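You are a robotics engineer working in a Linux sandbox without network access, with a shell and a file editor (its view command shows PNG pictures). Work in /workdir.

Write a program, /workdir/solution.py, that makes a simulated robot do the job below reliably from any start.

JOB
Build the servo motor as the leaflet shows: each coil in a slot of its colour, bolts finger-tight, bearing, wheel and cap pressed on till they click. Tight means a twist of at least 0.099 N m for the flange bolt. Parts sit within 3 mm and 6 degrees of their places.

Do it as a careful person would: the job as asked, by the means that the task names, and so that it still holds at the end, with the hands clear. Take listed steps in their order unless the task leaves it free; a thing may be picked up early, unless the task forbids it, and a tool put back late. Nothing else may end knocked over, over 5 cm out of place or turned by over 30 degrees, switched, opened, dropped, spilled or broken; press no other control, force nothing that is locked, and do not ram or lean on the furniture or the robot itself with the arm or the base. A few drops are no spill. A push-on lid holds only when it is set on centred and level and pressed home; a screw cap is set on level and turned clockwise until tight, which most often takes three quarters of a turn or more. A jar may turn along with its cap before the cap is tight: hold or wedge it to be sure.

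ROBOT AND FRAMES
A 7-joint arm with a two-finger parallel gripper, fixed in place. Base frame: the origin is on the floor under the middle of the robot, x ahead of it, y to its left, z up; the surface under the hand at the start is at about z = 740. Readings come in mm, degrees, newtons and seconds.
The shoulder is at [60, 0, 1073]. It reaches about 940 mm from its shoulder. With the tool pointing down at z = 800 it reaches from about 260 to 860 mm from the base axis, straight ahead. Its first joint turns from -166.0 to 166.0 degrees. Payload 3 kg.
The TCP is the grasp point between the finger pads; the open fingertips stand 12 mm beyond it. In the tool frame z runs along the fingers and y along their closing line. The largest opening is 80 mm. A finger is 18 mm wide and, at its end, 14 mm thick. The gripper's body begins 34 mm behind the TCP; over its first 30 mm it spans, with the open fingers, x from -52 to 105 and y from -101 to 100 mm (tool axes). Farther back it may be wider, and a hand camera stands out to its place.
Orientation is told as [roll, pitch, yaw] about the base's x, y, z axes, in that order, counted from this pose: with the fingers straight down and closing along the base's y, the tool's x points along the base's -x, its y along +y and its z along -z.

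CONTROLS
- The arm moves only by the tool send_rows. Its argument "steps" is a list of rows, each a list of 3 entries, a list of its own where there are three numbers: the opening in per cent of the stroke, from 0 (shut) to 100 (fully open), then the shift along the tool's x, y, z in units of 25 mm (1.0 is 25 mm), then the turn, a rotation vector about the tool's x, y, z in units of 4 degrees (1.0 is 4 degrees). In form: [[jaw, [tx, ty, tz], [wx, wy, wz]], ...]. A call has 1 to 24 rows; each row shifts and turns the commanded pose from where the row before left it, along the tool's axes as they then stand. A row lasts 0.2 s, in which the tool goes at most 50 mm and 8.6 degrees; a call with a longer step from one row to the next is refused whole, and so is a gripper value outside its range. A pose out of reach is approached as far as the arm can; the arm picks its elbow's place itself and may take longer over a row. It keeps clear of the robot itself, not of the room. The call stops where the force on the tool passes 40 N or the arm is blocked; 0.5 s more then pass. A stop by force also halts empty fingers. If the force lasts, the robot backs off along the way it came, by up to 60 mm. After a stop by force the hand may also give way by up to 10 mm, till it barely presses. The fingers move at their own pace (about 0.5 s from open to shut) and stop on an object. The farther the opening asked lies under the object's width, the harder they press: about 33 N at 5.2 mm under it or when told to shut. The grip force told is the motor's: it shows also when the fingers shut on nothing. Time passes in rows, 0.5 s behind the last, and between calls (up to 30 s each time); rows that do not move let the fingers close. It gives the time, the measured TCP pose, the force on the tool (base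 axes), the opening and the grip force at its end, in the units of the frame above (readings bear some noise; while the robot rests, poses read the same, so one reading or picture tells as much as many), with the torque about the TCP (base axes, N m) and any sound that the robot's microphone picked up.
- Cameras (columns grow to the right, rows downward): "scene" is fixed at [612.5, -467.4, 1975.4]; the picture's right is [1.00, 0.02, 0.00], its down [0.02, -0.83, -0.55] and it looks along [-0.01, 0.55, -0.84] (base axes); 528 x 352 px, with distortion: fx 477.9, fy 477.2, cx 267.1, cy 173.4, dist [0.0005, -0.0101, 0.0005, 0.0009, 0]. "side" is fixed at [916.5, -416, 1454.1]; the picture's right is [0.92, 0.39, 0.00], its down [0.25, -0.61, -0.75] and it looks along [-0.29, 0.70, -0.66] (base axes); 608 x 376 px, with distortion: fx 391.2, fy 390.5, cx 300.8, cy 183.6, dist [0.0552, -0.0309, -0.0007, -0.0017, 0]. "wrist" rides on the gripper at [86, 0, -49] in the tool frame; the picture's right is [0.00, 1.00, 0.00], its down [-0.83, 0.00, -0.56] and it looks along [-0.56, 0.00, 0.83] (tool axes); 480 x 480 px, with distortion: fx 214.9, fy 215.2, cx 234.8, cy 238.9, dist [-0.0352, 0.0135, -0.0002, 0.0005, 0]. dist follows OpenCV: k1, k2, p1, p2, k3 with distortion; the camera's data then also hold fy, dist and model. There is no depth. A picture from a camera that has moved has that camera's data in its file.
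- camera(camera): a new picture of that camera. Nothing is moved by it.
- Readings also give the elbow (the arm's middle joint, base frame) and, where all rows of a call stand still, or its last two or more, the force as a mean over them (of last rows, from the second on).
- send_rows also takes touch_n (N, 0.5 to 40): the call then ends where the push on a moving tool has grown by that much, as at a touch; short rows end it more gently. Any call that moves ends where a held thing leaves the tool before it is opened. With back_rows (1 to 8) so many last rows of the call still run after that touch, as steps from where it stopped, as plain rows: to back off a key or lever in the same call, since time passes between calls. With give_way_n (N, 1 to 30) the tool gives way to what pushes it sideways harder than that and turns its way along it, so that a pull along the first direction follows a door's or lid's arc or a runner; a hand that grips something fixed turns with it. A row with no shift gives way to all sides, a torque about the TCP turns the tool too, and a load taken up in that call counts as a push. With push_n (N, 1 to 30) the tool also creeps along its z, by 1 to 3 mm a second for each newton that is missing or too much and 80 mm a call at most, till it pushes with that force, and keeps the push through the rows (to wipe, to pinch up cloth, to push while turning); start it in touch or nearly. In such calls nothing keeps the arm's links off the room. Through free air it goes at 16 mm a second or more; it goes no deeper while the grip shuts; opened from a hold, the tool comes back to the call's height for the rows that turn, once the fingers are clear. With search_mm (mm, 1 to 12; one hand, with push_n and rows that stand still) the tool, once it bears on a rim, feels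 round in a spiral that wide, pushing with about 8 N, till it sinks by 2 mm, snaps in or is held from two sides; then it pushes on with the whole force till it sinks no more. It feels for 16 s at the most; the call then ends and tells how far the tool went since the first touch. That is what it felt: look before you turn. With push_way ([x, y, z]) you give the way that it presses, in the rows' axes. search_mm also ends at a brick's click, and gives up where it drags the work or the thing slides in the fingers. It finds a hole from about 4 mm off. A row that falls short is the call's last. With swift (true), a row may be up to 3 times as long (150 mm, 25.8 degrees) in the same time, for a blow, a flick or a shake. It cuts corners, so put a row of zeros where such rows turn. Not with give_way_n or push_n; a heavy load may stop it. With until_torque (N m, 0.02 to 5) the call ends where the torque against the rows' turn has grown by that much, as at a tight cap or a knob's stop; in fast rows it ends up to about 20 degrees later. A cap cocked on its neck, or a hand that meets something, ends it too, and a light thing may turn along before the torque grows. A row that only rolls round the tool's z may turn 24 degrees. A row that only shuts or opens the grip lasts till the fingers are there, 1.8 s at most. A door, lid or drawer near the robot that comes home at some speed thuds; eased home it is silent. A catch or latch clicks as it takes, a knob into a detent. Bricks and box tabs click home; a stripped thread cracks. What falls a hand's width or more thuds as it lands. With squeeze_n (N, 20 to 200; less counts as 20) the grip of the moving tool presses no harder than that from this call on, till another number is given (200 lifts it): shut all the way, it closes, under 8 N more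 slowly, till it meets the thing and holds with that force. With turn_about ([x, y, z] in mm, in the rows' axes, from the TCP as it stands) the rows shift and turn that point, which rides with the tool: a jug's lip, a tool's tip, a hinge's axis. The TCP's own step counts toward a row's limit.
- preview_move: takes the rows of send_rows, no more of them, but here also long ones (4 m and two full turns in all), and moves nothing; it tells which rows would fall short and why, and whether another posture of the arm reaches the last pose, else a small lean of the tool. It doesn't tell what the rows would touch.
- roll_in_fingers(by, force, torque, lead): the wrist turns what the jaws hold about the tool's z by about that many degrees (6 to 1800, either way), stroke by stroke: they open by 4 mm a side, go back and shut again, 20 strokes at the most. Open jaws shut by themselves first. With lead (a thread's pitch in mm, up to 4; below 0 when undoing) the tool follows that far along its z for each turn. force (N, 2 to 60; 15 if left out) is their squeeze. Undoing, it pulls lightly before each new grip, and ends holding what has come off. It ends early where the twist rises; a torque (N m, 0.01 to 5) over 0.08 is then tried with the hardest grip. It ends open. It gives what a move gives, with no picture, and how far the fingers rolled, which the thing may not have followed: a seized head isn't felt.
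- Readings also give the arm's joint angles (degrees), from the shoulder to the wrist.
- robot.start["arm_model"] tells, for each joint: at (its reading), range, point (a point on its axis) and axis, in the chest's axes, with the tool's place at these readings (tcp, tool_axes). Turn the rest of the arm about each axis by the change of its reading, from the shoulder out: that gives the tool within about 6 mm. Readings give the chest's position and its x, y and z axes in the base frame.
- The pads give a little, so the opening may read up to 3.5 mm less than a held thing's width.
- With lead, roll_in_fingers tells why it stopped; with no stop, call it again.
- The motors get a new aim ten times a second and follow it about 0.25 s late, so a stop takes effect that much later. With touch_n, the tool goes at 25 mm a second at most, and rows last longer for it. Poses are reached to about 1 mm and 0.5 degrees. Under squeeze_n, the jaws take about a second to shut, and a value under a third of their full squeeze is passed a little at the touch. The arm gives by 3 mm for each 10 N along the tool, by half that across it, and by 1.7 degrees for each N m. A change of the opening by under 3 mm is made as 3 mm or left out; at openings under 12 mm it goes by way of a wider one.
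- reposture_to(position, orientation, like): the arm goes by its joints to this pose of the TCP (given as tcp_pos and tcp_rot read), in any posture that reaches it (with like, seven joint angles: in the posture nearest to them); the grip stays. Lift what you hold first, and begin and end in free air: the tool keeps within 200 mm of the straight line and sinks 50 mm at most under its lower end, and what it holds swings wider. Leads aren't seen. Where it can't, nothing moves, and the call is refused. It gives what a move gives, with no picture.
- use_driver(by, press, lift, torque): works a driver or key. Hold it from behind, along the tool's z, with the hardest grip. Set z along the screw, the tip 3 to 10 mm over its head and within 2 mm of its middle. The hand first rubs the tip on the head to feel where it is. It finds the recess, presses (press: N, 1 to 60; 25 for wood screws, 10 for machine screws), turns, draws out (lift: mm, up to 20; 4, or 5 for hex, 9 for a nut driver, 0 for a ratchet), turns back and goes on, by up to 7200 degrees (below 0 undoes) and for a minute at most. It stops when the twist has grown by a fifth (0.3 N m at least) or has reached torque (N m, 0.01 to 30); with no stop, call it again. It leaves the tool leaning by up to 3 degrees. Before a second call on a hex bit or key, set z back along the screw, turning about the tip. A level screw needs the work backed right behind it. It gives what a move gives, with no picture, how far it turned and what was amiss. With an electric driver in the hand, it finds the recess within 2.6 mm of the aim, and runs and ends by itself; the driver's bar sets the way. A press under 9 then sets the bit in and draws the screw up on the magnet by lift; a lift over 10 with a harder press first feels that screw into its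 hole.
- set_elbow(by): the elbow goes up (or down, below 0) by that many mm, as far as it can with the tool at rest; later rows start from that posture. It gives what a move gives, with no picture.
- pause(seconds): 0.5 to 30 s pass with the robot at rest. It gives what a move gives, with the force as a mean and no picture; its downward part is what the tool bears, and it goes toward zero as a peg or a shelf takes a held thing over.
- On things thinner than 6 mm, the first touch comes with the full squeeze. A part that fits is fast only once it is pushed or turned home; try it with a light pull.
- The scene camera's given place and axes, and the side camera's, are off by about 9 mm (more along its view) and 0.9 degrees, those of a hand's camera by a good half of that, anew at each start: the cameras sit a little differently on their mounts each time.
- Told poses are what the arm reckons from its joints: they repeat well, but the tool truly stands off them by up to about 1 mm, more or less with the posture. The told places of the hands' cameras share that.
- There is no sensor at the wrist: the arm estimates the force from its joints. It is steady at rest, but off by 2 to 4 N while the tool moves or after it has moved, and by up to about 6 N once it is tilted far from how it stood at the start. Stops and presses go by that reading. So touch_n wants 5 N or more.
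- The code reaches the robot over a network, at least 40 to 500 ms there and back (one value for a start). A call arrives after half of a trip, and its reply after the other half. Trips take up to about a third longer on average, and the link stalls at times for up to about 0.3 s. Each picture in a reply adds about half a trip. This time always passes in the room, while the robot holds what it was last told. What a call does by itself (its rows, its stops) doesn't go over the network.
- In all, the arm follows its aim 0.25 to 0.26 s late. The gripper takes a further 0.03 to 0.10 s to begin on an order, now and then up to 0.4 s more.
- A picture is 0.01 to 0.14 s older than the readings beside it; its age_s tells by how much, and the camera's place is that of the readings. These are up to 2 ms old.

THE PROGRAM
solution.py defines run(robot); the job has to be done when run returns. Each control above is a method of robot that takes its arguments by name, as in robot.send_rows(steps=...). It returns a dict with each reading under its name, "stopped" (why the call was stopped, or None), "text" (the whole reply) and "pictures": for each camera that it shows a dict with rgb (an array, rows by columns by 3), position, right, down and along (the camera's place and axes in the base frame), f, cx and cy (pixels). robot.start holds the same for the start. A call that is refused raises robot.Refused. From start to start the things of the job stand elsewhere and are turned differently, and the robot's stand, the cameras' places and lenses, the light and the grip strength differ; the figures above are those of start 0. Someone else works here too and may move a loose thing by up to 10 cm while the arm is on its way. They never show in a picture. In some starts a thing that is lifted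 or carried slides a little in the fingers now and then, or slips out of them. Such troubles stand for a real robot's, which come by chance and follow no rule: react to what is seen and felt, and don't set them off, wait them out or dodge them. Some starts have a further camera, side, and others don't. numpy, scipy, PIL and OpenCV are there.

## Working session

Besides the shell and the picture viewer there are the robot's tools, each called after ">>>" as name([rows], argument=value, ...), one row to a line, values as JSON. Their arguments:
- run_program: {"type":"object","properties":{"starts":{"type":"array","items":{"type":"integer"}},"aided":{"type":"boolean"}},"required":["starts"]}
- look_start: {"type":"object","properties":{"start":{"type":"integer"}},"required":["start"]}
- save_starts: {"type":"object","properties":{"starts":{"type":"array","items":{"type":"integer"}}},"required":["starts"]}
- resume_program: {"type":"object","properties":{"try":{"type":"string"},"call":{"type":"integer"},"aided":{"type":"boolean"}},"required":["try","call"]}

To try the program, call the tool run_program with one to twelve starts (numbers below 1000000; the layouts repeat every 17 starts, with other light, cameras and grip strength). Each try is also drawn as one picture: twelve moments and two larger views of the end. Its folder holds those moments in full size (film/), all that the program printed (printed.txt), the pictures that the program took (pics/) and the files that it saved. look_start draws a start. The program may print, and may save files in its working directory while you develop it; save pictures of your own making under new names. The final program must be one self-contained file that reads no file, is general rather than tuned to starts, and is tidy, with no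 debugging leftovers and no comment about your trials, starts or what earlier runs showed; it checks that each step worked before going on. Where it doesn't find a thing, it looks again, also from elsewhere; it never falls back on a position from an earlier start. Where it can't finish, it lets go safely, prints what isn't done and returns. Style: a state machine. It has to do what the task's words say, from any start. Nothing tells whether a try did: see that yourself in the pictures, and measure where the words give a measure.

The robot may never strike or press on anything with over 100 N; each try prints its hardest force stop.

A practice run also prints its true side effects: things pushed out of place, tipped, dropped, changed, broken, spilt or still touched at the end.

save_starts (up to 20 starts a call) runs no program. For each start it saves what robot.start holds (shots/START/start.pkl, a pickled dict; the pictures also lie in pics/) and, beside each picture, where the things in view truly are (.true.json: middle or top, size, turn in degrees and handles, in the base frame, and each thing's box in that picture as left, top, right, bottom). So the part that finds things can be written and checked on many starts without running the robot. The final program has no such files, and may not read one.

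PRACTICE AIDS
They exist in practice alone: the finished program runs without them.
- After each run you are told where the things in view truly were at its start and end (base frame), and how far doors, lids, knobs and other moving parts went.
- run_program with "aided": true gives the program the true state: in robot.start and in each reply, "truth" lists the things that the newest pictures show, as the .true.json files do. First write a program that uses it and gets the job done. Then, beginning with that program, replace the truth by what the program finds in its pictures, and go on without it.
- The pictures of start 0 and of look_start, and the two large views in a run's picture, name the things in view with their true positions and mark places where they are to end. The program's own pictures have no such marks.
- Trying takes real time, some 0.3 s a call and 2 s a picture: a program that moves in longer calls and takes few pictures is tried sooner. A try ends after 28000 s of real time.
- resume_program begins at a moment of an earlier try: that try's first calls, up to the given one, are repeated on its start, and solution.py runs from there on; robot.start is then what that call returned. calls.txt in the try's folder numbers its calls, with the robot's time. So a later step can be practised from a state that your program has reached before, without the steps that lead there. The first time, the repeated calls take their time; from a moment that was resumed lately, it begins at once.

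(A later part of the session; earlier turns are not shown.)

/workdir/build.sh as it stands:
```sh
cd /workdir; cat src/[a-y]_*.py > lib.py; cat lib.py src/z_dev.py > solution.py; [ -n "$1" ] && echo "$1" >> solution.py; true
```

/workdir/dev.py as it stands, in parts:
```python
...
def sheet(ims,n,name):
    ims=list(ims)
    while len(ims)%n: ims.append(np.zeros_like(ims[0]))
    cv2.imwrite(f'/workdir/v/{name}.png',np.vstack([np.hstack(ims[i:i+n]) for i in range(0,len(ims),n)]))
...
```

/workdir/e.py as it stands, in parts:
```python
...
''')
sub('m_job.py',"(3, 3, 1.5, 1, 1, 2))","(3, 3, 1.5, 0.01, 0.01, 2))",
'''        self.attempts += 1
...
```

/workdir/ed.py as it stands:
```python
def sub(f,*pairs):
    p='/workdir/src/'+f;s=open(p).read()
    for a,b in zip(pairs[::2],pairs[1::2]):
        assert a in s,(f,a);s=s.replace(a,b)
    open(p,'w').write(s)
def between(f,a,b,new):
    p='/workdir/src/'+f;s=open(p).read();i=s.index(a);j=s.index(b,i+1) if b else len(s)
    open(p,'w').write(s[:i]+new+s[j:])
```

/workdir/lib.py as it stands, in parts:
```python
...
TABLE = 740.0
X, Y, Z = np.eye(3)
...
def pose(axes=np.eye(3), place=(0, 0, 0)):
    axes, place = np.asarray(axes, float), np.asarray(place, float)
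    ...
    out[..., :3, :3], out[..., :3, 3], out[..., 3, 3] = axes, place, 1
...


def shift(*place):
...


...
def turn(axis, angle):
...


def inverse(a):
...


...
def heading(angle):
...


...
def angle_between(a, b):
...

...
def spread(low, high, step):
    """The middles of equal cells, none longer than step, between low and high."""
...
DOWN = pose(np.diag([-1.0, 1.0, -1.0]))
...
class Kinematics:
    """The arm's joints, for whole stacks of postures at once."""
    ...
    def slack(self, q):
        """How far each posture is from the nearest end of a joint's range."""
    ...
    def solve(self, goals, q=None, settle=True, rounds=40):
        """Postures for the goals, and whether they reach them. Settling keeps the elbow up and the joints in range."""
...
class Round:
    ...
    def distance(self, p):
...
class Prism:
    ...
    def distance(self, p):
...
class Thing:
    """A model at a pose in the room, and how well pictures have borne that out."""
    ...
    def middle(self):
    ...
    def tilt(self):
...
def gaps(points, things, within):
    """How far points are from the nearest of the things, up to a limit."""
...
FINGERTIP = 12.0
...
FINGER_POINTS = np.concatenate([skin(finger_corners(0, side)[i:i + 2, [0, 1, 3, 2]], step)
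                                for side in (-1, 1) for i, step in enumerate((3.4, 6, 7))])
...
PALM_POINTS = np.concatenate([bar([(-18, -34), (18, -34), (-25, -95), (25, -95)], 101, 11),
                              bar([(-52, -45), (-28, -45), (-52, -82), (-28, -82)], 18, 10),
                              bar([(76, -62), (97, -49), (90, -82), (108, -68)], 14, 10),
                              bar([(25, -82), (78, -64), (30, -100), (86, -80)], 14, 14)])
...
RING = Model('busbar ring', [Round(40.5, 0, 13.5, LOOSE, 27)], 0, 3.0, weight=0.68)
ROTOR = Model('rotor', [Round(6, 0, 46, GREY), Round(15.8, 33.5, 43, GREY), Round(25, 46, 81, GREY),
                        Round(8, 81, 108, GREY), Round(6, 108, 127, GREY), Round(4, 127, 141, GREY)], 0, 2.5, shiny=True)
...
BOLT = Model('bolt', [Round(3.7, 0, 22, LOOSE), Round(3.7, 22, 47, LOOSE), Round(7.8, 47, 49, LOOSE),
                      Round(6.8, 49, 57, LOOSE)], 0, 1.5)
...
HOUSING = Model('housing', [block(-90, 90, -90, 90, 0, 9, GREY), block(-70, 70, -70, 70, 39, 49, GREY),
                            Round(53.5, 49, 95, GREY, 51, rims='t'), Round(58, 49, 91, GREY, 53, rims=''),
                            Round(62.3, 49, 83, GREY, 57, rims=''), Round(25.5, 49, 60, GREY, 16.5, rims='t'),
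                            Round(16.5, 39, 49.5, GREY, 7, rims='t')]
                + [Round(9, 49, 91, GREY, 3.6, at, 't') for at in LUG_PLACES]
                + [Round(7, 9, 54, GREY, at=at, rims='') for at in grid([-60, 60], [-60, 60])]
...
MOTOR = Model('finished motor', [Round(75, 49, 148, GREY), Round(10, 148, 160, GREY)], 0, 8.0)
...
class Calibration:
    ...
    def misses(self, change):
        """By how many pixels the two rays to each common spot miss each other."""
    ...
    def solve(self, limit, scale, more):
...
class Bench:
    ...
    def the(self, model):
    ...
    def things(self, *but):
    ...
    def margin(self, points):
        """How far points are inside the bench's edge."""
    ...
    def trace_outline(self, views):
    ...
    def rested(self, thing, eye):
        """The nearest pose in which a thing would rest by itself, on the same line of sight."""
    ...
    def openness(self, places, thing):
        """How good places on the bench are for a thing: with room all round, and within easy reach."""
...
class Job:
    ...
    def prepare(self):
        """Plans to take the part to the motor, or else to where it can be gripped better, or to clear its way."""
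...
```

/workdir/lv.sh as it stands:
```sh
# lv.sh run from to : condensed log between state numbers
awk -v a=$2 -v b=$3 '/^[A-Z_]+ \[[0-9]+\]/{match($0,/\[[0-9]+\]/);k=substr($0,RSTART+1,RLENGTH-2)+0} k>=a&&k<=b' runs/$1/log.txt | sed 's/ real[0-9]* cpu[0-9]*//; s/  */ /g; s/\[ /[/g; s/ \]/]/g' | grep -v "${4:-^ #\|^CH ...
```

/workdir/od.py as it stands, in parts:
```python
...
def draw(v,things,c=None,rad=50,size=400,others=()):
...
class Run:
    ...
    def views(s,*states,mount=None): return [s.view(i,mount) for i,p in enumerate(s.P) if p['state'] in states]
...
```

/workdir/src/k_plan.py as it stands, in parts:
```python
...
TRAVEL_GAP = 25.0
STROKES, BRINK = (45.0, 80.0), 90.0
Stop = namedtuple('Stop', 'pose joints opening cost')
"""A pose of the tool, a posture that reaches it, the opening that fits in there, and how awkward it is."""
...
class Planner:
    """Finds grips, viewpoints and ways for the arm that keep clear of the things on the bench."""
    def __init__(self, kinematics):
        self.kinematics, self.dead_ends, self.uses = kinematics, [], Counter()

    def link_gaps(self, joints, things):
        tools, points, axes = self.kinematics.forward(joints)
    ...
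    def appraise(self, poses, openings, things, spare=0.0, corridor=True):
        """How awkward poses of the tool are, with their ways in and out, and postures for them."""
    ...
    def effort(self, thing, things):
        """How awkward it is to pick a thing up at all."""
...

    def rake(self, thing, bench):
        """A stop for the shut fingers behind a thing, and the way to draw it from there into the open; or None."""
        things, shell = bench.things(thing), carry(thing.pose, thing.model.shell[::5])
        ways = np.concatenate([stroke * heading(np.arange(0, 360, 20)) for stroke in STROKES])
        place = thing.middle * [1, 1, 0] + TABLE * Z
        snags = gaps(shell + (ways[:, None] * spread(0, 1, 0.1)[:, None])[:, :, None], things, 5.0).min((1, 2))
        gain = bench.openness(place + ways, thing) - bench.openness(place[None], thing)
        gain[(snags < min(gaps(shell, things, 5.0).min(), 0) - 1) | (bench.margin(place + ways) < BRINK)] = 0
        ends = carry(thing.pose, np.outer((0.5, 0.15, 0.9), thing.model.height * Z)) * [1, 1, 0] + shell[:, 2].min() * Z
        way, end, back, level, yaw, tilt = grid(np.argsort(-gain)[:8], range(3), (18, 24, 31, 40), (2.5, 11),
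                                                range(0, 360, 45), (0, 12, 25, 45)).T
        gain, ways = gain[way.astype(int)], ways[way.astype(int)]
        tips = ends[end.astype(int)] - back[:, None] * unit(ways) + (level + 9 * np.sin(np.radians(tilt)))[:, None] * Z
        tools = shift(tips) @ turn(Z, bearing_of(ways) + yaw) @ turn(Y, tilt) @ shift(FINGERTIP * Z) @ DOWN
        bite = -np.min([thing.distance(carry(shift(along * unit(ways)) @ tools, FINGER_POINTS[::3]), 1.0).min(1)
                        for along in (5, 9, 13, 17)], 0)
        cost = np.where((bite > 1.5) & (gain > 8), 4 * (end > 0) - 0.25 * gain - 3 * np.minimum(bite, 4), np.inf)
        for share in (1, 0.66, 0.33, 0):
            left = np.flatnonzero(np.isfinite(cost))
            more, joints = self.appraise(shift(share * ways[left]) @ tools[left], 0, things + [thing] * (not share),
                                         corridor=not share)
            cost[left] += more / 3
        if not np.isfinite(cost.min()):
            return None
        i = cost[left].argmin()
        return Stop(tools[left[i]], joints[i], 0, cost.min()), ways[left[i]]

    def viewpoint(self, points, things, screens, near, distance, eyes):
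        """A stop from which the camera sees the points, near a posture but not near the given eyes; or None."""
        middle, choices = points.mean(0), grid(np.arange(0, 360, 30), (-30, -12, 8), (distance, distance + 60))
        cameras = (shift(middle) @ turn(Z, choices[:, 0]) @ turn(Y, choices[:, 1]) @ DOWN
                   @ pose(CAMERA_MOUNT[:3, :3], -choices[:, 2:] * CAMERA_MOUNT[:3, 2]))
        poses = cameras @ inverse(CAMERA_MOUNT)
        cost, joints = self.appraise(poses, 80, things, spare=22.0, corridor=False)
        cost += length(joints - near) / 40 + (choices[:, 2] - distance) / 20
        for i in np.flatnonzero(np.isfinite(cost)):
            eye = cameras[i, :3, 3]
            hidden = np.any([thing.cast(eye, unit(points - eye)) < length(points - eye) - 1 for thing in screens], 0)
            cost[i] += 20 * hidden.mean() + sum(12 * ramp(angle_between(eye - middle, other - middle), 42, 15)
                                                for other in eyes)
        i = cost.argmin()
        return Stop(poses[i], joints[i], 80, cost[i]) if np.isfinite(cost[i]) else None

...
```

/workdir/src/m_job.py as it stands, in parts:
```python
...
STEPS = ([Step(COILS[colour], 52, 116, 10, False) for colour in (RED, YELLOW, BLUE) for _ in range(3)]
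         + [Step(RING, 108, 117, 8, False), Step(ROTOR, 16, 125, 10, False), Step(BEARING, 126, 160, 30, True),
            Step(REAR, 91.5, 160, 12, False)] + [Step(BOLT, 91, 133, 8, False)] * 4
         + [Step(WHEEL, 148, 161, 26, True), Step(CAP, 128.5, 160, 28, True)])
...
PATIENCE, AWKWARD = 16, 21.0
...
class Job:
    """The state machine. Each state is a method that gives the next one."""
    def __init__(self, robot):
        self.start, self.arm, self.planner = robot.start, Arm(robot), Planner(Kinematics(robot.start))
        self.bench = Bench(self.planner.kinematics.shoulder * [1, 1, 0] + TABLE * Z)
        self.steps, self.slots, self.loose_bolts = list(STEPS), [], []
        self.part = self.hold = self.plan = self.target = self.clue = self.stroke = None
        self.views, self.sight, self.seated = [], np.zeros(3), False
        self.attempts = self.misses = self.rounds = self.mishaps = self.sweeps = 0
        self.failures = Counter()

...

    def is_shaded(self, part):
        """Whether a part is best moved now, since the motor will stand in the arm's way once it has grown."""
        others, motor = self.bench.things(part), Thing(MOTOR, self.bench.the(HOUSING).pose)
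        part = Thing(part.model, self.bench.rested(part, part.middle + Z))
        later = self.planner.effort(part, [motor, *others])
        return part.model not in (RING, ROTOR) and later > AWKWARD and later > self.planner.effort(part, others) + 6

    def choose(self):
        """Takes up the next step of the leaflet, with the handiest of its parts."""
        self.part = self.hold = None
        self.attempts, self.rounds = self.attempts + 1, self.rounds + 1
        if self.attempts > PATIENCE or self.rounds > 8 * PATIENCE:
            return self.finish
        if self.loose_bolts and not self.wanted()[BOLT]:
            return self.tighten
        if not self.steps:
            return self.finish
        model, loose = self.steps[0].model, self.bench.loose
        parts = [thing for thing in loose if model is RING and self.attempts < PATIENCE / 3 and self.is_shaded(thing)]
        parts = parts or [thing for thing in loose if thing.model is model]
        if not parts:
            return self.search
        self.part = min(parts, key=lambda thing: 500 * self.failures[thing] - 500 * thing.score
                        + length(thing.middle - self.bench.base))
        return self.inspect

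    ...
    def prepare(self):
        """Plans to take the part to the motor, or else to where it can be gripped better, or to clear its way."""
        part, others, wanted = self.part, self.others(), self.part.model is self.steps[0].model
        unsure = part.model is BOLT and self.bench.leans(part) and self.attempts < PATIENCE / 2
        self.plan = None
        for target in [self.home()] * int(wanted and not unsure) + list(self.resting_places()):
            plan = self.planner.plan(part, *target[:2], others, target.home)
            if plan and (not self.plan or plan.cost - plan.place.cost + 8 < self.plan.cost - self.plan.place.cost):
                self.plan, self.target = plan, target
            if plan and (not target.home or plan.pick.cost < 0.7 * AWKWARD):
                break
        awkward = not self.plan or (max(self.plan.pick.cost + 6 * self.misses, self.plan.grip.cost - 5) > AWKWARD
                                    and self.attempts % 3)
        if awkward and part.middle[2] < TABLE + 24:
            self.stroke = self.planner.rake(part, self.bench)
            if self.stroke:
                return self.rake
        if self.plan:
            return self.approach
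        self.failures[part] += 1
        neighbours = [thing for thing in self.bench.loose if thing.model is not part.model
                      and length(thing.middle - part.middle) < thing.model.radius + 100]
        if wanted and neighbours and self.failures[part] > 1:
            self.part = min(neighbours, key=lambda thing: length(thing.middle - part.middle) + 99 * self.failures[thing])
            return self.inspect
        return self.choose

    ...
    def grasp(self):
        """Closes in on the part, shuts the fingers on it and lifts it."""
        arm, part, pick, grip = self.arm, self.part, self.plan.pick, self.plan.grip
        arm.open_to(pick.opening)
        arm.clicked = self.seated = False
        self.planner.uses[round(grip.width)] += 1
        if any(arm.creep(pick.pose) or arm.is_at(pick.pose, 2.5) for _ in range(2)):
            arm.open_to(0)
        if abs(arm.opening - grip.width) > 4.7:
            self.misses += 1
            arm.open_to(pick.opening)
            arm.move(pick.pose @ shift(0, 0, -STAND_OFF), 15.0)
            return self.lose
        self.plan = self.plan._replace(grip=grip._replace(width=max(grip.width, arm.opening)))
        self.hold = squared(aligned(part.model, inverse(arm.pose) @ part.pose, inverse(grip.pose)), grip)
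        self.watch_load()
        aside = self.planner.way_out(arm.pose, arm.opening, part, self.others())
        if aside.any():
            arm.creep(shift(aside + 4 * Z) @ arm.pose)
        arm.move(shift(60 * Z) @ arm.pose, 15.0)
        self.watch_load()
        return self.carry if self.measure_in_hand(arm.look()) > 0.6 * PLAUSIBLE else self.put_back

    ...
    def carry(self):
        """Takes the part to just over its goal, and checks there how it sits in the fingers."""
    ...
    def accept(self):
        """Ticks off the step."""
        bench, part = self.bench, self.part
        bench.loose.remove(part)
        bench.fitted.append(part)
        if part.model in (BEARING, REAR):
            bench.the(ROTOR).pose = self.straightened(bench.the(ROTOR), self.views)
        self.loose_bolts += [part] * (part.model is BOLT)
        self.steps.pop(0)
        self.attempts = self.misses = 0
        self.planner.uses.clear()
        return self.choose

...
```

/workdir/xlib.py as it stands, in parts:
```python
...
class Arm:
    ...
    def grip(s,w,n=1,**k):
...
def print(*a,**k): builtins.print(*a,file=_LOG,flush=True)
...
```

```bash
cd /workdir && cp src/k_plan.py /tmp/k_plan_old.py && cat > q.py <<'EOF'
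from ed import *
between('k_plan.py','    def rake(self, thing, bench):','    def viewpoint(','''    def cramp(self, poses, things):
        """By how much the shut hand and its arm lack room and reach."""
        joints, reached = self.kinematics.solve(poses, rounds=20)
        palm = carry(poses, PALM_POINTS[::2])
        spare = [gaps(carry(poses, FINGER_POINTS), things, 2.0).min(1) - 1.5,
                 (np.minimum(gaps(palm, things, 8.0), palm[..., 2] - TABLE).min(1) - 7) / 2,
                 (self.link_gaps(joints, things) - 12) / 3, (self.kinematics.slack(joints) - 10) / 3,
                 (joints[:, 3] - 50) / 3, -5.0 * ~reached]
        return np.maximum(np.negative(spare), 0).sum(0)

    def strokes(self, draws, thing, bench):
        """The tool's first poses and the ways for strokes given by their measures, their cost, and what they lack."""
        (angle, stroke, aside, back, level, yaw, tilt), things = draws.T, bench.things(thing)
        shell, ahead = carry(thing.pose, thing.model.shell[::8]), heading(angle)
        place, ways = thing.middle * [1, 1, 0] + TABLE * Z, stroke[:, None] * ahead
        tips = np.c_[-back, aside, shell[:, 2].min() - TABLE + level + 9 * np.sin(np.radians(tilt))]
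        tools = shift(place) @ turn(Z, angle) @ shift(tips) @ turn(Z, yaw) @ turn(Y, tilt) @ shift(FINGERTIP * Z) @ DOWN
        gain = bench.openness(place + ways, thing) - bench.openness(place[None], thing)
        snag = gaps(shell + (ways[:, None] * spread(0, 1, 0.13)[:, None])[:, :, None], things, 5.0).min((1, 2))
        bite = -np.min([thing.distance(carry(shift(along * ahead) @ tools, FINGER_POINTS[::3]), 20.0).min(1)
                        for along in (5, 9, 13, 17)], 0)
        spare = [(gain - 8) / 5, snag + 1 - min(gaps(shell, things, 5.0).min(), 0), bite - 1.5,
                 (bench.margin(place + ways) - BRINK) / 5]
        cost = 0.2 * abs(aside) + 0.03 * stroke + (tilt / 30) ** 2 - 0.25 * gain - 3 * np.minimum(bite, 4)
        return tools, ways, cost, np.maximum(np.negative(spare), 0).sum(0)

    def rake(self, thing, bench):
        """A stop for the shut fingers behind a thing, and the way to draw it from there into the open; or None.

        Strokes are drawn by lot, and then over and over from near the best so far.
        """
        things, (low, high) = bench.things(thing), STROKE_RANGES.T
        draws = self.lots.uniform(low, high, (1500, len(low)))
        for scatter in 0.1 * 0.75 ** np.arange(8):
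            tools, ways, cost, lack = self.strokes(draws, thing, bench)
            some = np.argsort(lack, kind='stable')[:300]
            draws, tools, ways, cost, lack = (each[some] for each in (draws, tools, ways, cost, lack))
            lack += self.cramp(tools, [thing, *things]) + self.cramp(tools @ shift(0, 0, -40), [thing, *things]) / 2
            lack += sum(self.cramp(shift(share * ways) @ tools, things) for share in (0.3, 0.65, 1)) / 2
            best = np.argsort(cost + 15 * lack)[:30]
            near = np.repeat(draws[best], 7, 0) + scatter * self.lots.normal(0, high - low, (210, len(low)))
            draws = np.r_[draws[best], np.clip(near, low, high)]
        tools, ways, cost, lack = self.strokes(draws[:30], thing, bench)
        for share in (1, 0.8, 0.6, 0.4, 0.2, 0):
            more, joints = self.appraise(shift(share * ways) @ tools, 0, things + [thing] * (not share), corridor=not share)
            cost += np.where(lack < 0.5, more / 4, np.inf)
        i = cost.argmin()
        return (Stop(tools[i], joints[i], 0, cost[i]), ways[i]) if np.isfinite(cost[i]) else None

''')
sub('k_plan.py','STROKES, BRINK = (45.0, 80.0), 90.0\n','''BRINK = 90.0
STROKE_RANGES = np.array([(-20, 380), (40, 110), (-32, 32), (10, 45), (1.5, 14), (-20, 380), (0, 48)])
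"""A raking stroke's direction and length, how far aside, behind and above the fingers begin, their yaw and tilt."""
''','''        self.kinematics, self.dead_ends, self.uses = kinematics, [], Counter()
''','''        self.kinematics, self.dead_ends, self.uses = kinematics, [], Counter()
        self.lots = np.random.default_rng(0)
''')
between('m_job.py','    def is_shaded(self, part):','    def choose(','''    def is_shaded(self, part):
        """Whether a part that is hard to get at is best moved now, before the motor has grown in the arm's way."""
        bench, order = self.bench, [step.model for step in self.steps]
        if part.model in (RING, ROTOR) or self.failures[part] or part.model not in order:
            return False
        staying = [thing for thing in bench.loose if thing is not part and thing.model in order[order.index(part.model):]]
        part, others = Thing(part.model, bench.rested(part, part.middle + Z)), bench.things(part)
        later = self.planner.effort(part, [Thing(MOTOR, bench.the(HOUSING).pose), *bench.fixed, *staying])
        return later > AWKWARD and self.planner.effort(part, others) <= later + 2

''')
sub('m_job.py','self.attempts < PATIENCE / 3 and','self.attempts < PATIENCE / 2 and')
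EOF
python3 q.py && sh build.sh && cat ed.py && cat > rk.py <<'EOF'
"rake planner test: RUN:STATE ..."
from od import *
import glob
def job(R,k):
    J=Job.__new__(Job);J.bench=B=R.bench(k);J.steps=STEPS[-R.S[k]['steps']:];J.slots=R.S[k]['slots'];J.planner=R.planner
    B.outline,B.bare=R.outline;J.part=R.part(k,B);J.hold=None;J.attempts=1;J.misses=0;J.failures=Counter();return J
def load(n):
    R=Run(n);R.planner=Planner(Kinematics(R.start));B=R.bench(3);B.trace_outline(R.views(0));R.outline=B.outline,B.bare;return R
if __name__=='__main__':
  for a in sys.argv[1:]:
    n,*ks=a.split(':');R=load(n)
    for k in map(int,ks):
        J=job(R,k);H=J.bench.the(HOUSING).pose;p=J.part
        print(n,k,p.model.name,'in housing frame',carry(inverse(H),p.middle[None])[0].round(),'axis',(H[:3,:3].T@p.pose[:3,2]).round(2),'shoulder',carry(inverse(H),J.bench.base[None])[0].round())
        for i in range(2):
            t0=time.time();r=J.planner.rake(p,J.bench)
            print('  ',r and (f'cost{r[0].cost:.1f}','tip',carry(inverse(H)@r[0].pose,12*Z[None])[0].round(),'way',(H[:3,:3].T@r[1]).round(),f'tilt{angle_between(r[0].pose[:3,2],-Z):.0f}',r[0].joints.round()),f'{time.time()-t0:.0f}s',flush=True)
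EOF
timeout 550 python3 rk.py 012_start16:268 014_start76:212:215 017_start94:175 017_start101:203
```

```text
def sub(f,*pairs):
    p='/workdir/src/'+f;s=open(p).read()
    for a,b in zip(pairs[::2],pairs[1::2]):
        assert a in s,(f,a);s=s.replace(a,b)
    open(p,'w').write(s)
def between(f,a,b,new):
    p='/workdir/src/'+f;s=open(p).read();i=s.index(a);j=s.index(b,i+1) if b else len(s)
    open(p,'w').write(s[:i]+new+s[j:])
012_start16 268 bolt in housing frame [ 42. -96.   6.] axis [ 0.99 -0.12  0.08] shoulder [-558.  -91.    0.]
   ('cost2.7', 'tip', array([  76., -103.,   13.]), 'way', array([-42., -10.,   0.]), 'tilt25', array([41., 54.,  0., 79., 10., 71., 16.])) 7s
   None 7s
014_start76 212 bolt in housing frame [ 25. -95.  13.] axis [-0.68 -0.7  -0.23] shoulder [ 59. 508.   0.]
   None 9s
   None 8s
014_start76 215 bolt in housing frame [ 24. -95.  12.] axis [-0.69 -0.67 -0.25] shoulder [ 59. 508.   0.]
   None 10s
   None 11s
017_start94 175 bolt in housing frame [192. 104.   6.] axis [ 0.48 -0.87  0.08] shoulder [-608.  -42.    0.]
   ('cost-2.6', 'tip', array([175., 144.,   4.]), 'way', array([-16., -40.,   0.]), 'tilt7', array([  59.,   72.,   -0.,   52.,   -1.,   50., -175.])) 5s
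   ('cost-5.9', 'tip', array([174., 149.,   4.]), 'way', array([-15., -76.,   0.]), 'tilt6', array([  57.,   72.,    2.,   51.,   -1.,   51., -191.])) 5s
017_start101 203 bolt in housing frame [-101.  -60.    6.] axis [-0.24 -0.97  0.08] shoulder [-93. 557.   0.]
   ('cost-1.9', 'tip', array([-101.,  -93.,   16.]), 'way', array([-8., 42.,  0.]), 'tilt25', array([43., 58.,  0., 71.,  4., 76.,  7.])) 7s
   ('cost-11.0', 'tip', array([ -97., -110.,    8.]), 'way', array([-44.,  74.,   0.]), 'tilt0', array([  45.,   47.,    0.,   97.,    0.,   36., -107.])) 9s
```

```bash
cd /workdir && cat > q.py <<'EOF'
from rk import *
R=load('014_start76')
for k in (212,):
    J=job(R,k);H=J.bench.the(HOUSING).pose;p=J.part;P=J.planner;B=J.bench
    for t in B.things(p): print(t.model.name,carry(inverse(H),t.middle[None])[0].round(),end='; ')
    print('margin',B.margin(p.middle[None]))
    f=P.strokes
    def g(d,t,b):
        r=f(d,t,b)
        if len(d)==30: DD.append((d,r))
        return r
    P.strokes=g;DD=[]
    P.rake(p,B);d,(tools,ways,cost,lack)=DD[-1];things=B.things(p)
    print(d[:6].round(),cost[:6].round(1),lack[:6].round(1),(ways[:6]@H[:3,:3]).round(),carry(inverse(H)@tools[:6],12*Z[None])[:,0].round())
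    print(P.cramp(tools[:6],[p,*things]),P.cramp(tools[:6]@shift(0,0,-40),[p,*things]),[P.cramp(shift(s*ways[:6])@tools[:6],things) for s in (.3,.65,1)])
    print([P.appraise(shift(s*ways[:6])@tools[:6],0,things+[p]*(not s),corridor=not s)[0] for s in (0,.4,1)])
    ims=[draw(v,[p]) for v in R.views(k-1)]
    sheet(ims,2,'a')
EOF
timeout 500 python3 q.py; grep -n "def draw" -A8 od.py
```

```text
housing [-0.  0. 48.]; leaflet [ 169. -307.  140.]; tray [ 276. -326.    8.]; rack [ -24. -277.    5.]; rotor stand [-170.  -75.   20.]; rack post [ 73. 159.  18.]; rack post [ 25. 159.  18.]; rack post [-23. 159.  19.]; rack post [-71. 159.  19.]; red coil [ 7. 37. 83.]; red coil [-35. -13.  83.]; red coil [ 29. -24.  83.]; yellow coil [-19.  33.  83.]; yellow coil [-19. -33.  83.]; yellow coil [38.  0. 83.]; blue coil [  7. -37.  83.]; blue coil [-35.  13.  83.]; blue coil [29. 24. 83.]; busbar ring [  0.  -0. 115.]; rotor [ 1. -1. 86.]; bearing [  0.   0. 131.]; rear housing [  0.   0. 118.]; bolt [-46.  46. 120.]; bolt [-45. -47. 120.]; bolt [ 47.  47. 120.]; cap [-184.   87.   17.]; wheel [-34. 217.   4.]; margin [343.72]
[[123.  55. -31.  10.   7. 248.  23.]
 [130.  51. -32.  15.   6. 242.  25.]
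 [123.  54. -32.  11.   6. 249.  23.]
 [123.  51. -31.  14.   6. 247.  23.]
 [127.  62. -29.  15.   6. 241.  25.]
 [326.  51.  -2.  23.  14. 144.  38.]] [inf inf inf inf inf inf] [0.  1.2 0.  0.  0.  0. ] [[ 53. -11.   0.]
 [ 51.  -5.   0.]
 [ 53. -11.   0.]
 [ 50. -11.   0.]
 [ 62.  -9.   0.]
 [-50. -10.   0.]] [[   9. -123.   11.]
 [   7. -125.   10.]
 [   8. -124.   10.]
 [   5. -122.   10.]
 [   6. -122.   10.]
 [  47.  -88.   20.]]
[2.07 1.43 2.71 3.29 2.35 0.01] [0. 0. 0. 0. 0. 0.] [array([0.24, 0.  , 0.63, 0.74, 2.04, 0.  ]), array([0.  , 0.  , 0.  , 0.  , 0.28, 3.5 ]), array([0.  , 0.  , 0.  , 0.  , 0.43, 5.39])]
[array([  inf,   inf,   inf,   inf,   inf, 11.26]), array([ 6.36,  6.58,  6.05,  7.36, 10.16,  9.21]), array([ 7.52,  5.83,  8.33, 10.  ,   inf,   inf])]
26:def draw(v,things,c=None,rad=50,size=400,others=()):
27-    if c is None: s=size/480;M=np.array([[s,0,0],[0,s,0.]])
28-    else:
29-        u,d=v.project(np.array(c,float));s=size/2/(215*rad/length(c-v.eye));M=np.array([[s,0,size/2-s*u[0]],[0,s,size/2-s*u[1]]])
30-    im=cv2.warpAffine(np.ascontiguousarray((v.rgb*(.6+.4*v.clear[...,None])).astype(np.uint8)[:,:,::-1]),M,(size,size),flags=cv2.INTER_CUBIC)
31-    for t in things:
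32-        p,_,o=t.model.contours(carry(inverse(t.pose),v.eye[None])[0]);ok=v.sees(carry(t.pose,p+.3*o),[t,*others])
33-        for u in v.project(carry(t.pose,p[ok]))[0]@M[:,:2].T+M[:,2]:
34-            if abs(u).max()<2000: cv2.circle(im,(int(u[0]*16),int(u[1]*16)),12 if c is not None else 2,(255,0,255),-1,cv2.LINE_AA,4)
```

```bash
cd /workdir && sh lv.sh 014_start76 210 232 'pic\|confirm' 170 | head -60
```

```text
CHOOSE [210] bolt [394.1 318.7 859.5] yaw135.0 tilt0.0 s0.62
INSPECT [211] bolt [499.1 402.8 755.2] yaw0.2 tilt85.5 s0.38
 #537 t1047 send24 [485.8 403.2 939.4] F [0.4 -0.8 0.1] w 79.5 
 #538 t1049 send5 [502. 416.1 889.4] F [-0.4 1.4 -0.9] w 79.5 
 #540 t1052 send10 [493.3 442.6 824.9] F [-1.2 0.5 0.4] w 79.5 
PREPARE [212] bolt [509.6 403.3 753.4] yaw-22.7 tilt103.6 s0.55
CHOOSE [213] bolt [509.6 403.3 753.4] yaw-22.7 tilt103.6 s0.55
INSPECT [214] bolt [509.6 403.3 753.4] yaw-22.7 tilt103.6 s0.55
 #542 t1061 send16 [576.1 404.1 871.1] F [1.3 -0.5 -0.3] w 79.5 
 #544 t1065 send11 [523.2 417.6 886.] F [1.6 -0.1 -0.4] w 79.5 
PREPARE [215] bolt [510. 403. 752.4] yaw-31.6 tilt104.7 s0.49
APPROACH [216] bolt [510. 403. 752.4] yaw-31.6 tilt104.7 s0.49
 #546 t1072 send10 [556.8 407.7 832.] F [0.3 1. -0.1] w 49.5 
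GRASP [217] bolt [510. 402.7 752.3] yaw-4.8 tilt104.6 s0.45
 #548 t1075 send1 [556.9 407.7 832.3] F [0.3 1. -0.1] w 36.5 
 #549 t1080 send12 {'touch_n': 8.0} [538.3 402.8 761.2] F [1.6 -0.8 3.9] w 36.5 
 #550 t1081 send1 [538.3 402.8 760.5] F [1.6 0.1 1.7] w 14.2 
 #551 t1083 send5 [538.5 403.1 820.4] F [1. 1.9 0.1] w 14.2 
 inhand [-4.3 -1.2 -4.9] [0. -5. -0.3] s0.32 [507.8 397. 818.2] tilt110.0
CARRY [218] bolt [507.8 397. 818.2] yaw14.0 tilt110.0 s0.45
 #553 t1090 send24 [620.3 117.5 1015.7] F [-0.3 -0.2 -1.3] w 14.2 
 #554 t1093 send12 [616.2 56.7 794.7] F [-0.9 1.2 0.5] w 14.2 
 inhand [0. 0. 0.1] [-0. 0.3 0.1] s0.05 [643.6 55.4 779.6] tilt85.1
 goal [672.4 56. 744.] sight [0. 0. 0.]
INSERT [219] bolt [643.6 55.4 779.6] yaw-0.2 tilt85.1 s0.45
 #556 t1094 send3 [617. 57. 778.6] F [-1.6 -0.5 2.2] w 14.2 
 #557 t1096 send2 [616.4 57.3 772.7] F [-1.7 -0.6 1.7] w 14.2 
 #558 t1097 send7 {'touch_n': 7.0} [616.7 56.9 762.4] F [-1.6 -1.3 1.9] w 14.2 stopped in row 4: the force on the tool changed by as much as was asked; the commanded pose
RELEASE [220] bolt [644.2 55.5 747.3] yaw-0.5 tilt85.2 s0.45
 #559 t1098 send1 [616.7 56.9 762.4] F [-1.4 -1.2 1.3] w 21.2 
 #560 t1100 send1 [616.7 57. 762.5] F [-1.5 -1.1 1.3] w 24.2 
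 #561 t1101 send4 [620.4 57.3 787.1] F [-0.5 0. 0.4] w 24.2 
 #562 t1102 send3 [628.3 57.4 836.3] F [-0.3 0.5 -1.3] w 56.2 
CHOOSE [221] bolt [644.2 55.5 747.3] yaw-0.5 tilt85.2 s0.45
INSPECT [222] bolt [644.2 55.5 747.3] yaw-0.5 tilt85.2 s0.45
 #563 t1104 send2 [648.4 55. 827.1] F [-1.9 0.6 0.8] w 80.0 
 #565 t1109 send20 [632.9 64.8 826.8] F [-1.5 0.2 -0.3] w 80.0 
PREPARE [223] bolt [641. 57.5 746.2] yaw-2.3 tilt85.4 s0.26
APPROACH [224] bolt [641. 57.5 746.2] yaw-2.3 tilt85.4 s0.26
 #567 t1117 send20 [604.6 58.4 825.9] F [-1. 2. -0.7] w 50.0 
 #568 t1119 repo [605.2 58.2 825.4] F [0.3 1.1 -2.5] w 50.0 
GRASP [225] bolt [641. 57.1 746.2] yaw-1.0 tilt85.4 s0.26
 #570 t1122 send1 [605.3 58.2 825.6] F [0.4 0.9 -2.4] w 24.0 
 #571 t1126 send12 {'touch_n': 8.0} [632.4 56.9 756.7] F [-0.6 2.1 -1.8] w 24.0 
 #572 t1127 send1 [632.5 56.9 756.7] F [-0.5 2.1 -1.8] w 6.5 
 #573 t1129 send5 [632.4 57.2 817.2] F [1. 1.1 -3.2] w 6.5 
 inhand [-0.2 0.1 0.] [0.1 -0.2 0.2] s0.73 [641.1 57.1 806.8] tilt85.6
CARRY [226] bolt [641.1 57.1 806.8] yaw-1.2 tilt85.6 s0.26
 #575 t1135 send24 [475. 364.7 1066.1] F [-2.2 2.2 -2.6] w 6.5 
 #576 t1137 send7 [452.8 391.7 932.7] F [-2. 3.6 -2.6] w 6.5 
 inhand [-0.8 -0.1 0.6] [-0. 0.4 -0.1] s0.82 [459.7 384.7 922.2] tilt0.4
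 goal [459.4 384.8 848.] sight [0.1 -0.1 0.]
INSERT [227] bolt [459.7 384.7 922.2] yaw135.0 tilt0.4 s0.26
 #578 t1139 send2 [453.9 391.3 918.] F [-1.8 4.9 -2.3] w 6.5 
 #579 t1140 send2 [452.6 392. 911.9] F [-2.1 3.7 -1.9] w 6.5 
 #580 t1143 send8 {'touch_n': 7.0} [452.7 391.7 884.9] F [-2. 4.7 -2.9] w 6.5 
RELEASE [228] bolt [459.5 384.7 874.3] yaw135.0 tilt0.3 s0.26
 #581 t1144 send1 [452.8 391.8 885.] F [-1.9 5. -2.6] w 14.5 
 #582 t1145 send1 [452.8 391.8 884.9] F [-2. 4.8 -2.5] w 24.5 
 #583 t1146 send4 [437.6 407.6 896.6] F [-0.9 5.1 -2.5] w 24.5 
```

View /workdir/v/a.png

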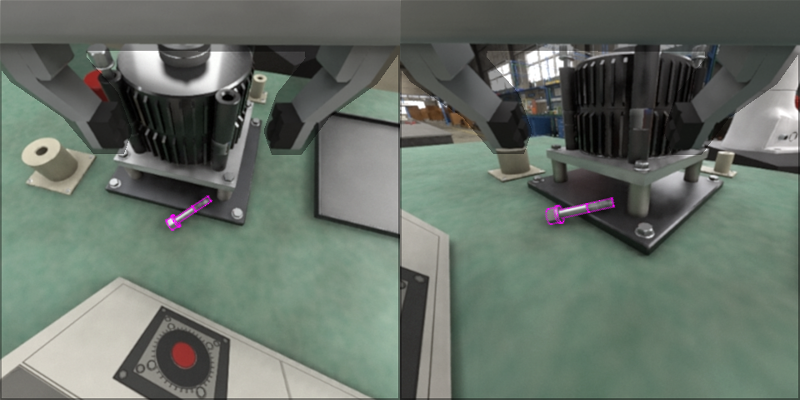

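```bash
cd /workdir && ls runs | tr '\n' ' ' && cat > sh.py <<'EOF'
"early-move test at the ring step"
from rk import *
for n in sys.argv[1:]:
    R=load(n);ks=[k for k,S in enumerate(R.S) if S['name']=='inspect' and S['steps']==10]
    if not ks: continue
    J=job(R,ks[0]);t0=time.time();S=[t for t in J.bench.loose if J.is_shaded(t)];print(n,'layout',int(n.split('start')[1])%17,[t.model.name for t in S],f'{time.time()-t0:.0f}s',flush=True)
    for J.part in S:
        t0=time.time();J.attempts=1;r=J.prepare().__name__;p=J.plan
        print('   ',J.part.model.name,J.part.middle.round(),r,p and f'w{p.grip.width} g{p.grip.cost:.0f} pick{p.pick.cost:.0f} j3={p.pick.joints[2]:.0f} place{p.place.cost:.0f}',r=='rake' and (round(J.stroke[0].cost),J.stroke[1].round()),f'{time.time()-t0:.0f}s',flush=True)
EOF
(timeout 570 python3 sh.py 017_start94 017_start101 014_start76 012_start13 017_start85 017_start86 > /tmp/a.txt 2>&1 &  timeout 570 python3 sh.py 017_start87 017_start88 017_start91 017_start95 014_start72 014_start73 012_start14 012_start15 > /tmp/b.txt 2>&1; wait); cat /tmp/a.txt /tmp/b.txt
```

```text
002_start0 003_start0 003_start17 003_start34 004_start0 005_start0 006_start0 007_start0 008_start0 009_start0 009_start1 009_start10 009_start11 009_start2 009_start3 009_start4 009_start5 009_start6 009_start7 009_start8 009_start9 010_start2 010_start7 011_start2 011_start7 012_start12 012_start13 012_start14 012_start15 012_start16 012_start51 012_start53 012_start54 012_start57 012_start58 012_start59 012_start60 013_start13 014_start68 014_start69 014_start70 014_start72 014_start73 014_start74 014_start76 014_start84 016_start74 017_start101 017_start85 017_start86 017_start87 017_start88 017_start91 017_start94 017_start95 017_start94 layout 9 [] 13s
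017_start101 layout 16 ['bolt'] 12s
    bolt [507. 429. 745.] choose None False 12s
014_start76 layout 8 ['bolt'] 13s
    bolt [405. 211. 746.] approach w8 g11 pick10 j3=6 place1 False 3s
012_start13 layout 13 ['bolt'] 19s
    bolt [550. 453. 745.] approach w8 g2 pick16 j3=2 place1 False 3s
017_start85 layout 0 [] 11s
017_start86 layout 1 [] 15s
017_start87 layout 2 ['bolt'] 13s
    bolt [379. 461. 746.] rake None (-6, array([-39., -10.,   0.])) 14s
017_start88 layout 3 ['bolt'] 13s
    bolt [314. 330. 749.] approach w15 g14 pick11 j3=0 place1 False 2s
017_start91 layout 6 ['bolt'] 17s
    bolt [421. 570. 745.] rake w8 g7 pick26 j3=-0 place1 (0, array([-41.,   5.,   0.])) 18s
017_start95 layout 10 ['bolt'] 14s
    bolt [357. 318. 745.] rake w8 g11 pick26 j3=4 place1 (4, array([ 33., -23.,   0.])) 19s
014_start72 layout 4 ['bolt', 'bolt', 'bolt'] 13s
    bolt [ 809. -144.  745.] approach w8 g7 pick8 j3=24 place1 False 2s
    bolt [ 763. -207.  745.] rake w8 g7 pick26 j3=8 place1 (3, array([-4., 41.,  0.])) 11s
    bolt [508. -97. 746.] approach w15 g14 pick5 j3=1 place1 False 2s
014_start73 layout 5 [] 8s
012_start14 layout 14 [] 9s
012_start15 layout 15 [] 7s
```

```bash
cd /workdir && cat > q.py <<'EOF'
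from rk import *
for n in sys.argv[1:]:
    R=load(n);ks=[k for k,S in enumerate(R.S) if S['name']=='inspect' and S['steps']==10]
    J=job(R,ks[0]);bench=J.bench;order=[s.model for s in J.steps];H=bench.the(HOUSING).pose
    for part in bench.loose:
        if part.model is not BOLT: continue
        staying = [thing for thing in bench.loose if thing is not part and thing.model in order[order.index(part.model):]]
        p, others = Thing(part.model, bench.rested(part, part.middle + Z)), bench.things(part)
        later = J.planner.effort(p, [Thing(MOTOR, bench.the(HOUSING).pose), *bench.fixed, *staying])
        if later>16: print(n,part.middle.round(),carry(inverse(H),part.middle[None])[0].round(),f'tilt{part.tilt:.0f} later {later:.0f} now {J.planner.effort(p,others):.0f}',flush=True)
EOF
(timeout 570 python3 q.py 017_start94 017_start101 014_start76 012_start13 017_start87 > /tmp/a.txt 2>&1 &  timeout 570 python3 q.py  017_start88 017_start91 017_start95 014_start72  > /tmp/b.txt 2>&1; wait); cat /tmp/a.txt /tmp/b.txt; for r in 017_start87 017_start88 017_start91 017_start95 014_start72; do echo $r; grep -A3 "^PREPARE.*bolt" runs/$r/log.txt | grep "^PREPARE\|plan\|^RAKE" | cut -c1-80 | paste - - | cut -c1-170; done
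```

```text
017_start94 [414. 575. 745.] [ 49. 113.   5.] tilt85 later 18 now 18
017_start94 [512. 647. 744.] [169.  95.   4.] tilt85 later 17 now 11
017_start101 [507. 429. 745.] [-106.  -62.    5.] tilt85 later 31 now 33
014_start76 [405. 211. 746.] [-36. 115.   6.] tilt85 later 24 now 21
012_start13 [453. 230. 746.] [-108.  117.    6.] tilt85 later 16 now 15
012_start13 [550. 453. 745.] [ -19. -109.    5.] tilt85 later 22 now 18
017_start87 [379. 461. 746.] [109.   6.   6.] tilt85 later 29 now 24
017_start88 [314. 330. 749.] [-144.  -39.    9.] tilt85 later 25 now 25
017_start91 [421. 570. 745.] [150.   5.   5.] tilt85 later 35 now 16
017_start95 [357. 318. 745.] [-124.   22.    5.] tilt85 later 33 now 31
017_start95 [564. 441. 744.] [110. -38.   4.] tilt85 later 17 now 15
014_start72 [ 809. -144.  745.] [-159.   -7.    5.] tilt85 later 25 now 14
014_start72 [ 763. -207.  745.] [-113.   57.    5.] tilt85 later 35 now 33
014_start72 [508. -97. 746.] [142. -53.   6.] tilt85 later 26 now 19
017_start87
PREPARE [158] bolt [223.8 362.7 746.2] yaw-37.1 tilt85.4 s0.33 real1434 cpu188	   plan home=True w8 grip0.0 pick2.6/38 open24 place4.8/47 [459.8 323.8 852. ]
PREPARE [168] bolt [413.  189.1 746.2] yaw13.6 tilt85.4 s0.41 real1527 cpu206	   plan home=False w57 grip9.0 pick2.1/0 open73 place0.5/0 [ 20.1 660.4 744. ]
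PREPARE [176] bolt [444.5 125.  746.2] yaw-94.9 tilt85.4 s0.31 real1568 cpu210	   plan home=True w8 grip0.4 pick1.9/30 open24 place5.5/55 [525.6 389.5 852. ]
PREPARE [186] bolt [525.5 135.5 746.3] yaw29.9 tilt85.4 s0.35 real1640 cpu221	   plan home=True w8 grip1.8 pick2.5/22 open24 place6.6/63 [394.2 389.5 852. ]
PREPARE [196] bolt [379.3 459.9 746.3] yaw49.8 tilt85.4 s0.34 real1710 cpu229	   plan home=False w57 grip10.8 pick11.3/20 open73 place2.3/20 [620.7 214.2 744.
PREPARE [204] bolt [ 11.8 626.5 746.2] yaw117.1 tilt85.5 s0.27 real1749 cpu234	   plan home=True w8 grip1.8 pick1.4/23 open24 place6.7/63 [459.9 455.2 852. ]
017_start88
PREPARE [169] bolt [318.6 232.1 746.2] yaw-63.4 tilt85.4 s0.43 real1197 cpu194	   plan home=True w8 grip1.8 pick5.8/22 open24 place6.4/63 [454.5 460.1 852. ]
PREPARE [179] bolt [312.5 338.1 746.2] yaw99.3 tilt85.4 s0.38 real1269 cpu205	   plan home=False w15 grip16.0 pick14.1/20 open36 place1.4/20 [672.4 135.9 744.
PREPARE [187] bolt [582.3 101.6 746.2] yaw53.5 tilt85.4 s0.39 real1311 cpu208	   plan home=True w8 grip0.0 pick2.5/38 open24 place5.0/47 [454.5 460.1 855. ]
PREPARE [197] bolt [367.9 630.8 746.2] yaw57.2 tilt85.5 s0.42 real1410 cpu225	   plan home=False w8 grip7.0 pick1.0/5 open24 place0.6/5 [640.4  55.9 744. ]
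PREPARE [205] bolt [611.9  56.4 746.2] yaw-0.7 tilt85.4 s0.35 real1470 cpu231	   plan home=True w8 grip1.8 pick1.6/22 open24 place6.6/63 [323.1 460.2 852. ]
PREPARE [215] bolt [553.3 504.3 746.1] yaw138.6 tilt85.4 s0.32 real1536 cpu241	   plan home=True w8 grip0.4 pick3.9/30 open24 place5.8/55 [388.9 525.8 852. ]
017_start91
PREPARE [226] bolt [333.4 269.6 746.2] yaw-50.0 tilt85.4 s0.31 real2046 cpu383	   plan home=True w8 grip1.8 pick7.5/22 open24 place6.0/63 [383.2 460.  848. ]
PREPARE [236] bolt [  3.7 511.  746.3] yaw126.2 tilt85.5 s0.38 real2133 cpu394	   plan home=True w8 grip1.8 pick1.7/22 open24 place6.3/63 [317.5 394.3 852. ]
PREPARE [246] bolt [485.2 497.  746.2] yaw-50.5 tilt85.4 s0.30 real2200 cpu409	   plan home=False w57 grip9.4 pick3.1/10 open73 place0.7/10 [608.6   8.1 744. ]
PREPARE [255] bolt [422.1 570.8 746.3] yaw124.1 tilt85.5 s0.29 real2270 cpu424	   plan home=False w57 grip10.8 pick6.5/20 open73 place1.0/20 [608.6   8.1 744. 
PREPARE [263] bolt [545.9 209.6 746.2] yaw30.0 tilt85.4 s0.24 real2319 cpu430	   plan home=True w8 grip1.8 pick1.9/22 open24 place6.3/63 [317.5 394.3 852. ]
PREPARE [272] bolt [537.9 181.7 746.2] yaw25.5 tilt85.5 s0.25 real2381 cpu443	   plan home=True w8 grip1.8 pick2.2/22 open24 place6.3/63 [317.5 394.3 852. ]
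PREPARE [282] bolt [617.1 465.8 746.3] yaw-32.0 tilt85.4 s0.26 real2497 cpu450	   plan home=False w8 grip7.0 pick7.0/25 open24 place1.2/25 [608.6   8.1 744. ]
PREPARE [290] bolt [532.  232.8 746.2] yaw30.8 tilt85.5 s0.28 real2539 cpu454	   plan home=True w8 grip1.8 pick2.0/22 open24 place10.0/63 [317.6 525.7 858. ]
PREPARE [299] bolt [469.2 309.8 746.2] yaw-39.2 tilt85.4 s0.35 real2596 cpu466	   plan home=True w8 grip3.8 pick8.7/22 open24 place10.1/63 [317.6 525.7 858. ]
017_start95
PREPARE [142] bolt [383.  195.5 746.2] yaw154.7 tilt85.4 s0.37 real1309 cpu191	   plan home=False w57 grip9.0 pick2.5/0 open73 place0.6/0 [540.6 166.1 744. ]
PREPARE [150] bolt [355.8 316.1 746.2] yaw-76.3 tilt85.4 s0.46 real1360 cpu195	   plan home=False w57 grip9.4 pick21.4/10 open82 place0.9/10 [688.4 151.9 744. 
PREPARE [157] bolt [355.6 316.2 746.2] yaw-78.3 tilt85.5 s0.47 real1412 cpu206	   plan home=False w57 grip9.4 pick21.4/10 open82 place0.9/10 [688.4 151.9 744. 
RAKE [158] bolt [355.6 316.2 746.2] yaw-78.3 tilt85.5 s0.47 real1417 cpu210	PREPARE [163] bolt [341.1 343.9 746.2] yaw-48.1 tilt85.4 s0.40 real1477 cpu217
   plan home=False w57 grip9.4 pick3.3/10 open73 place0.9/10 [688.4 151.9 744. ]	PREPARE [171] bolt [514.1 152.1 746.2] yaw29.3 tilt85.5 s0.38 real1517 cpu221
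   plan home=True w8 grip1.8 pick2.8/22 open24 place6.3/63 [460.  324.5 852. ]	PREPARE [181] bolt [660.6 147.  746.1] yaw-0.2 tilt85.4 s0.37 real1592 cpu231
   plan home=True w8 grip0.4 pick2.4/30 open24 place5.5/55 [460.  324.5 852. ]	PREPARE [191] bolt [584.3 484.3 746.3] yaw-119.2 tilt85.4 s0.38 real1663 cpu245
   plan home=False w8 grip7.0 pick4.3/10 open24 place0.7/10 [624.4  55.9 744. ]	PREPARE [199] bolt [585.1 485.5 746.2] yaw-119.5 tilt85.4 s0.45 real1716 cpu260
   plan home=False w8 grip7.0 pick3.9/10 open24 place0.7/10 [624.4  55.9 744. ]	PREPARE [207] bolt [579.6 135.9 746.2] yaw-1.0 tilt85.4 s0.37 real1757 cpu265
   plan home=True w8 grip1.8 pick1.7/22 open24 place6.5/63 [525.6 390.3 852. ]	PREPARE [217] bolt [563.8 440.2 745. ] yaw-140.7 tilt84.8 s0.38 real1816 cpu275
   plan home=True w8 grip4.0 pick13.9/38 open14 place5.1/47 [459.8 455.9 852. ]	
014_start72
PREPARE [159] bolt [507.  -97.2 746.2] yaw-167.4 tilt85.4 s0.31 real1251 cpu132	   plan home=False w15 grip14.0 pick5.9/5 open31 place0.7/5 [540.7 358.3 744. ]
PREPARE [167] bolt [ 422.1 -363.3  746.2] yaw-158.7 tilt85.5 s0.38 real1323 cpu1	   plan home=True w8 grip0.0 pick2.4/38 open24 place5.0/47 [ 603.8 -195.8  852. 
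PREPARE [177] bolt [519.3 344.  746.3] yaw30.4 tilt85.5 s0.31 real1405 cpu149	   plan home=True w8 grip1.8 pick1.5/23 open24 place6.4/63 [ 604.2 -102.9  852. 
PREPARE [187] bolt [ 760.5 -205.6  746.3] yaw-129.5 tilt85.4 s0.32 real1494 cpu1	   plan home=False w8 grip7.0 pick24.9/10 open45 place0.7/10 [620.7 358.3 744. ]
PREPARE [194] bolt [ 769.8 -202.8  746.2] yaw-170.1 tilt85.4 s0.33 real1564 cpu1	   plan home=False w8 grip7.0 pick8.2/10 open24 place0.7/10 [620.7 358.3 744. ]
PREPARE [202] bolt [ 516.1 -344.1  746.2] yaw-29.9 tilt85.4 s0.39 real1626 cpu18	   plan home=True w8 grip1.8 pick1.5/22 open24 place6.6/63 [ 697.1 -103.2  852. 
PREPARE [212] bolt [ 809.3 -143.3  746.2] yaw20.3 tilt85.5 s0.34 real1700 cpu191	   plan home=False w8 grip7.0 pick14.3/5 open29 place0.6/5 [620.7 358.3 744. ]
PREPARE [220] bolt [594.3 343.8 746.3] yaw28.8 tilt85.4 s0.33 real1746 cpu197	   plan home=True w8 grip0.4 pick2.3/30 open24 place6.2/55 [ 696.7 -196.1  852. 
```

```bash
cd /workdir && cat > q.py <<'EOF'
from ed import *
sub('m_job.py','return later > AWKWARD and self.planner','return later > 0.7 * AWKWARD and self.planner',
'self.attempts = self.misses = self.rounds = self.mishaps = self.sweeps = 0\n        self.failures = Counter()','self.attempts = self.rounds = self.mishaps = self.sweeps = 0\n        self.failures, self.misses = Counter(), Counter()',
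'6 * self.misses,','6 * self.misses[part.model],','self.misses += 1','self.misses[part.model] += 1',
'        self.attempts = self.misses = 0\n','        self.attempts = self.misses[part.model] = 0\n')
sub('k_plan.py','0.1 * 0.75 ** np.arange(8)','0.1 * 0.8 ** np.arange(12)')
EOF
python3 q.py; sed -i 's/J.misses=0/J.misses=Counter()/' rk.py pl2.py; sh build.sh; cat > q.py <<'EOF'
from rk import *
for n in sys.argv[1:]:
    R=load(n);ks=[k for k,S in enumerate(R.S) if S['name']=='inspect' and S['steps']==10]
    J=job(R,ks[0]);bench=J.bench;order=[s.model for s in J.steps];H=bench.the(HOUSING).pose;print(n,end=' ')
    for part in bench.loose:
        if part.model in (BOLT,RING,ROTOR) or part.model not in order: continue
        staying = [thing for thing in bench.loose if thing is not part and thing.model in order[order.index(part.model):]]
        p, others = Thing(part.model, bench.rested(part, part.middle + Z)), bench.things(part)
        later = J.planner.effort(p, [Thing(MOTOR, bench.the(HOUSING).pose), *bench.fixed, *staying])
        print(part.model.name,f'{later:.0f}/{J.planner.effort(p,others):.0f}',end='; ',flush=True)
    print()
EOF
(timeout 570 python3 q.py 017_start94 017_start101 014_start76 012_start13 017_start87 017_start85 017_start86 > /tmp/a.txt 2>&1 &  timeout 570 python3 q.py  017_start88 017_start91 017_start95 014_start72 014_start73 012_start14 012_start15  > /tmp/b.txt 2>&1; wait); cat /tmp/a.txt /tmp/b.txt
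```

```text
017_start94 rear housing 1/1; cap 1/1; bearing 1/2; wheel 1/1; 
017_start101 rear housing 1/1; cap 1/1; bearing 1/1; wheel 1/1; 
014_start76 rear housing 1/1; cap 1/1; bearing 1/1; wheel 4/4; 
012_start13 rear housing 1/1; cap 1/1; bearing 2/2; wheel 2/2; 
017_start87 rear housing 2/2; cap 1/1; bearing 2/1; wheel 1/1; 
017_start85 rear housing 18/18; cap 1/1; bearing 1/1; wheel 1/1; 
017_start86 rear housing 9/17; cap 1/1; bearing 2/1; wheel 1/1; 
017_start88 rear housing 1/1; cap 1/1; bearing 2/2; wheel 1/1; 
017_start91 rear housing 1/1; cap 2/2; bearing 1/1; wheel 4/4; 
017_start95 rear housing 2/2; cap 1/1; bearing 2/2; wheel 1/2; 
014_start72 rear housing 1/1; cap 1/1; bearing 1/1; wheel 1/1; 
014_start73 rear housing 1/1; cap 1/1; bearing 1/1; wheel 3/2; 
012_start14 rear housing 1/1; cap 1/1; bearing 2/3; wheel 3/3; 
012_start15 rear housing 4/4; cap 1/1; bearing 1/1; wheel 1/1; 
```

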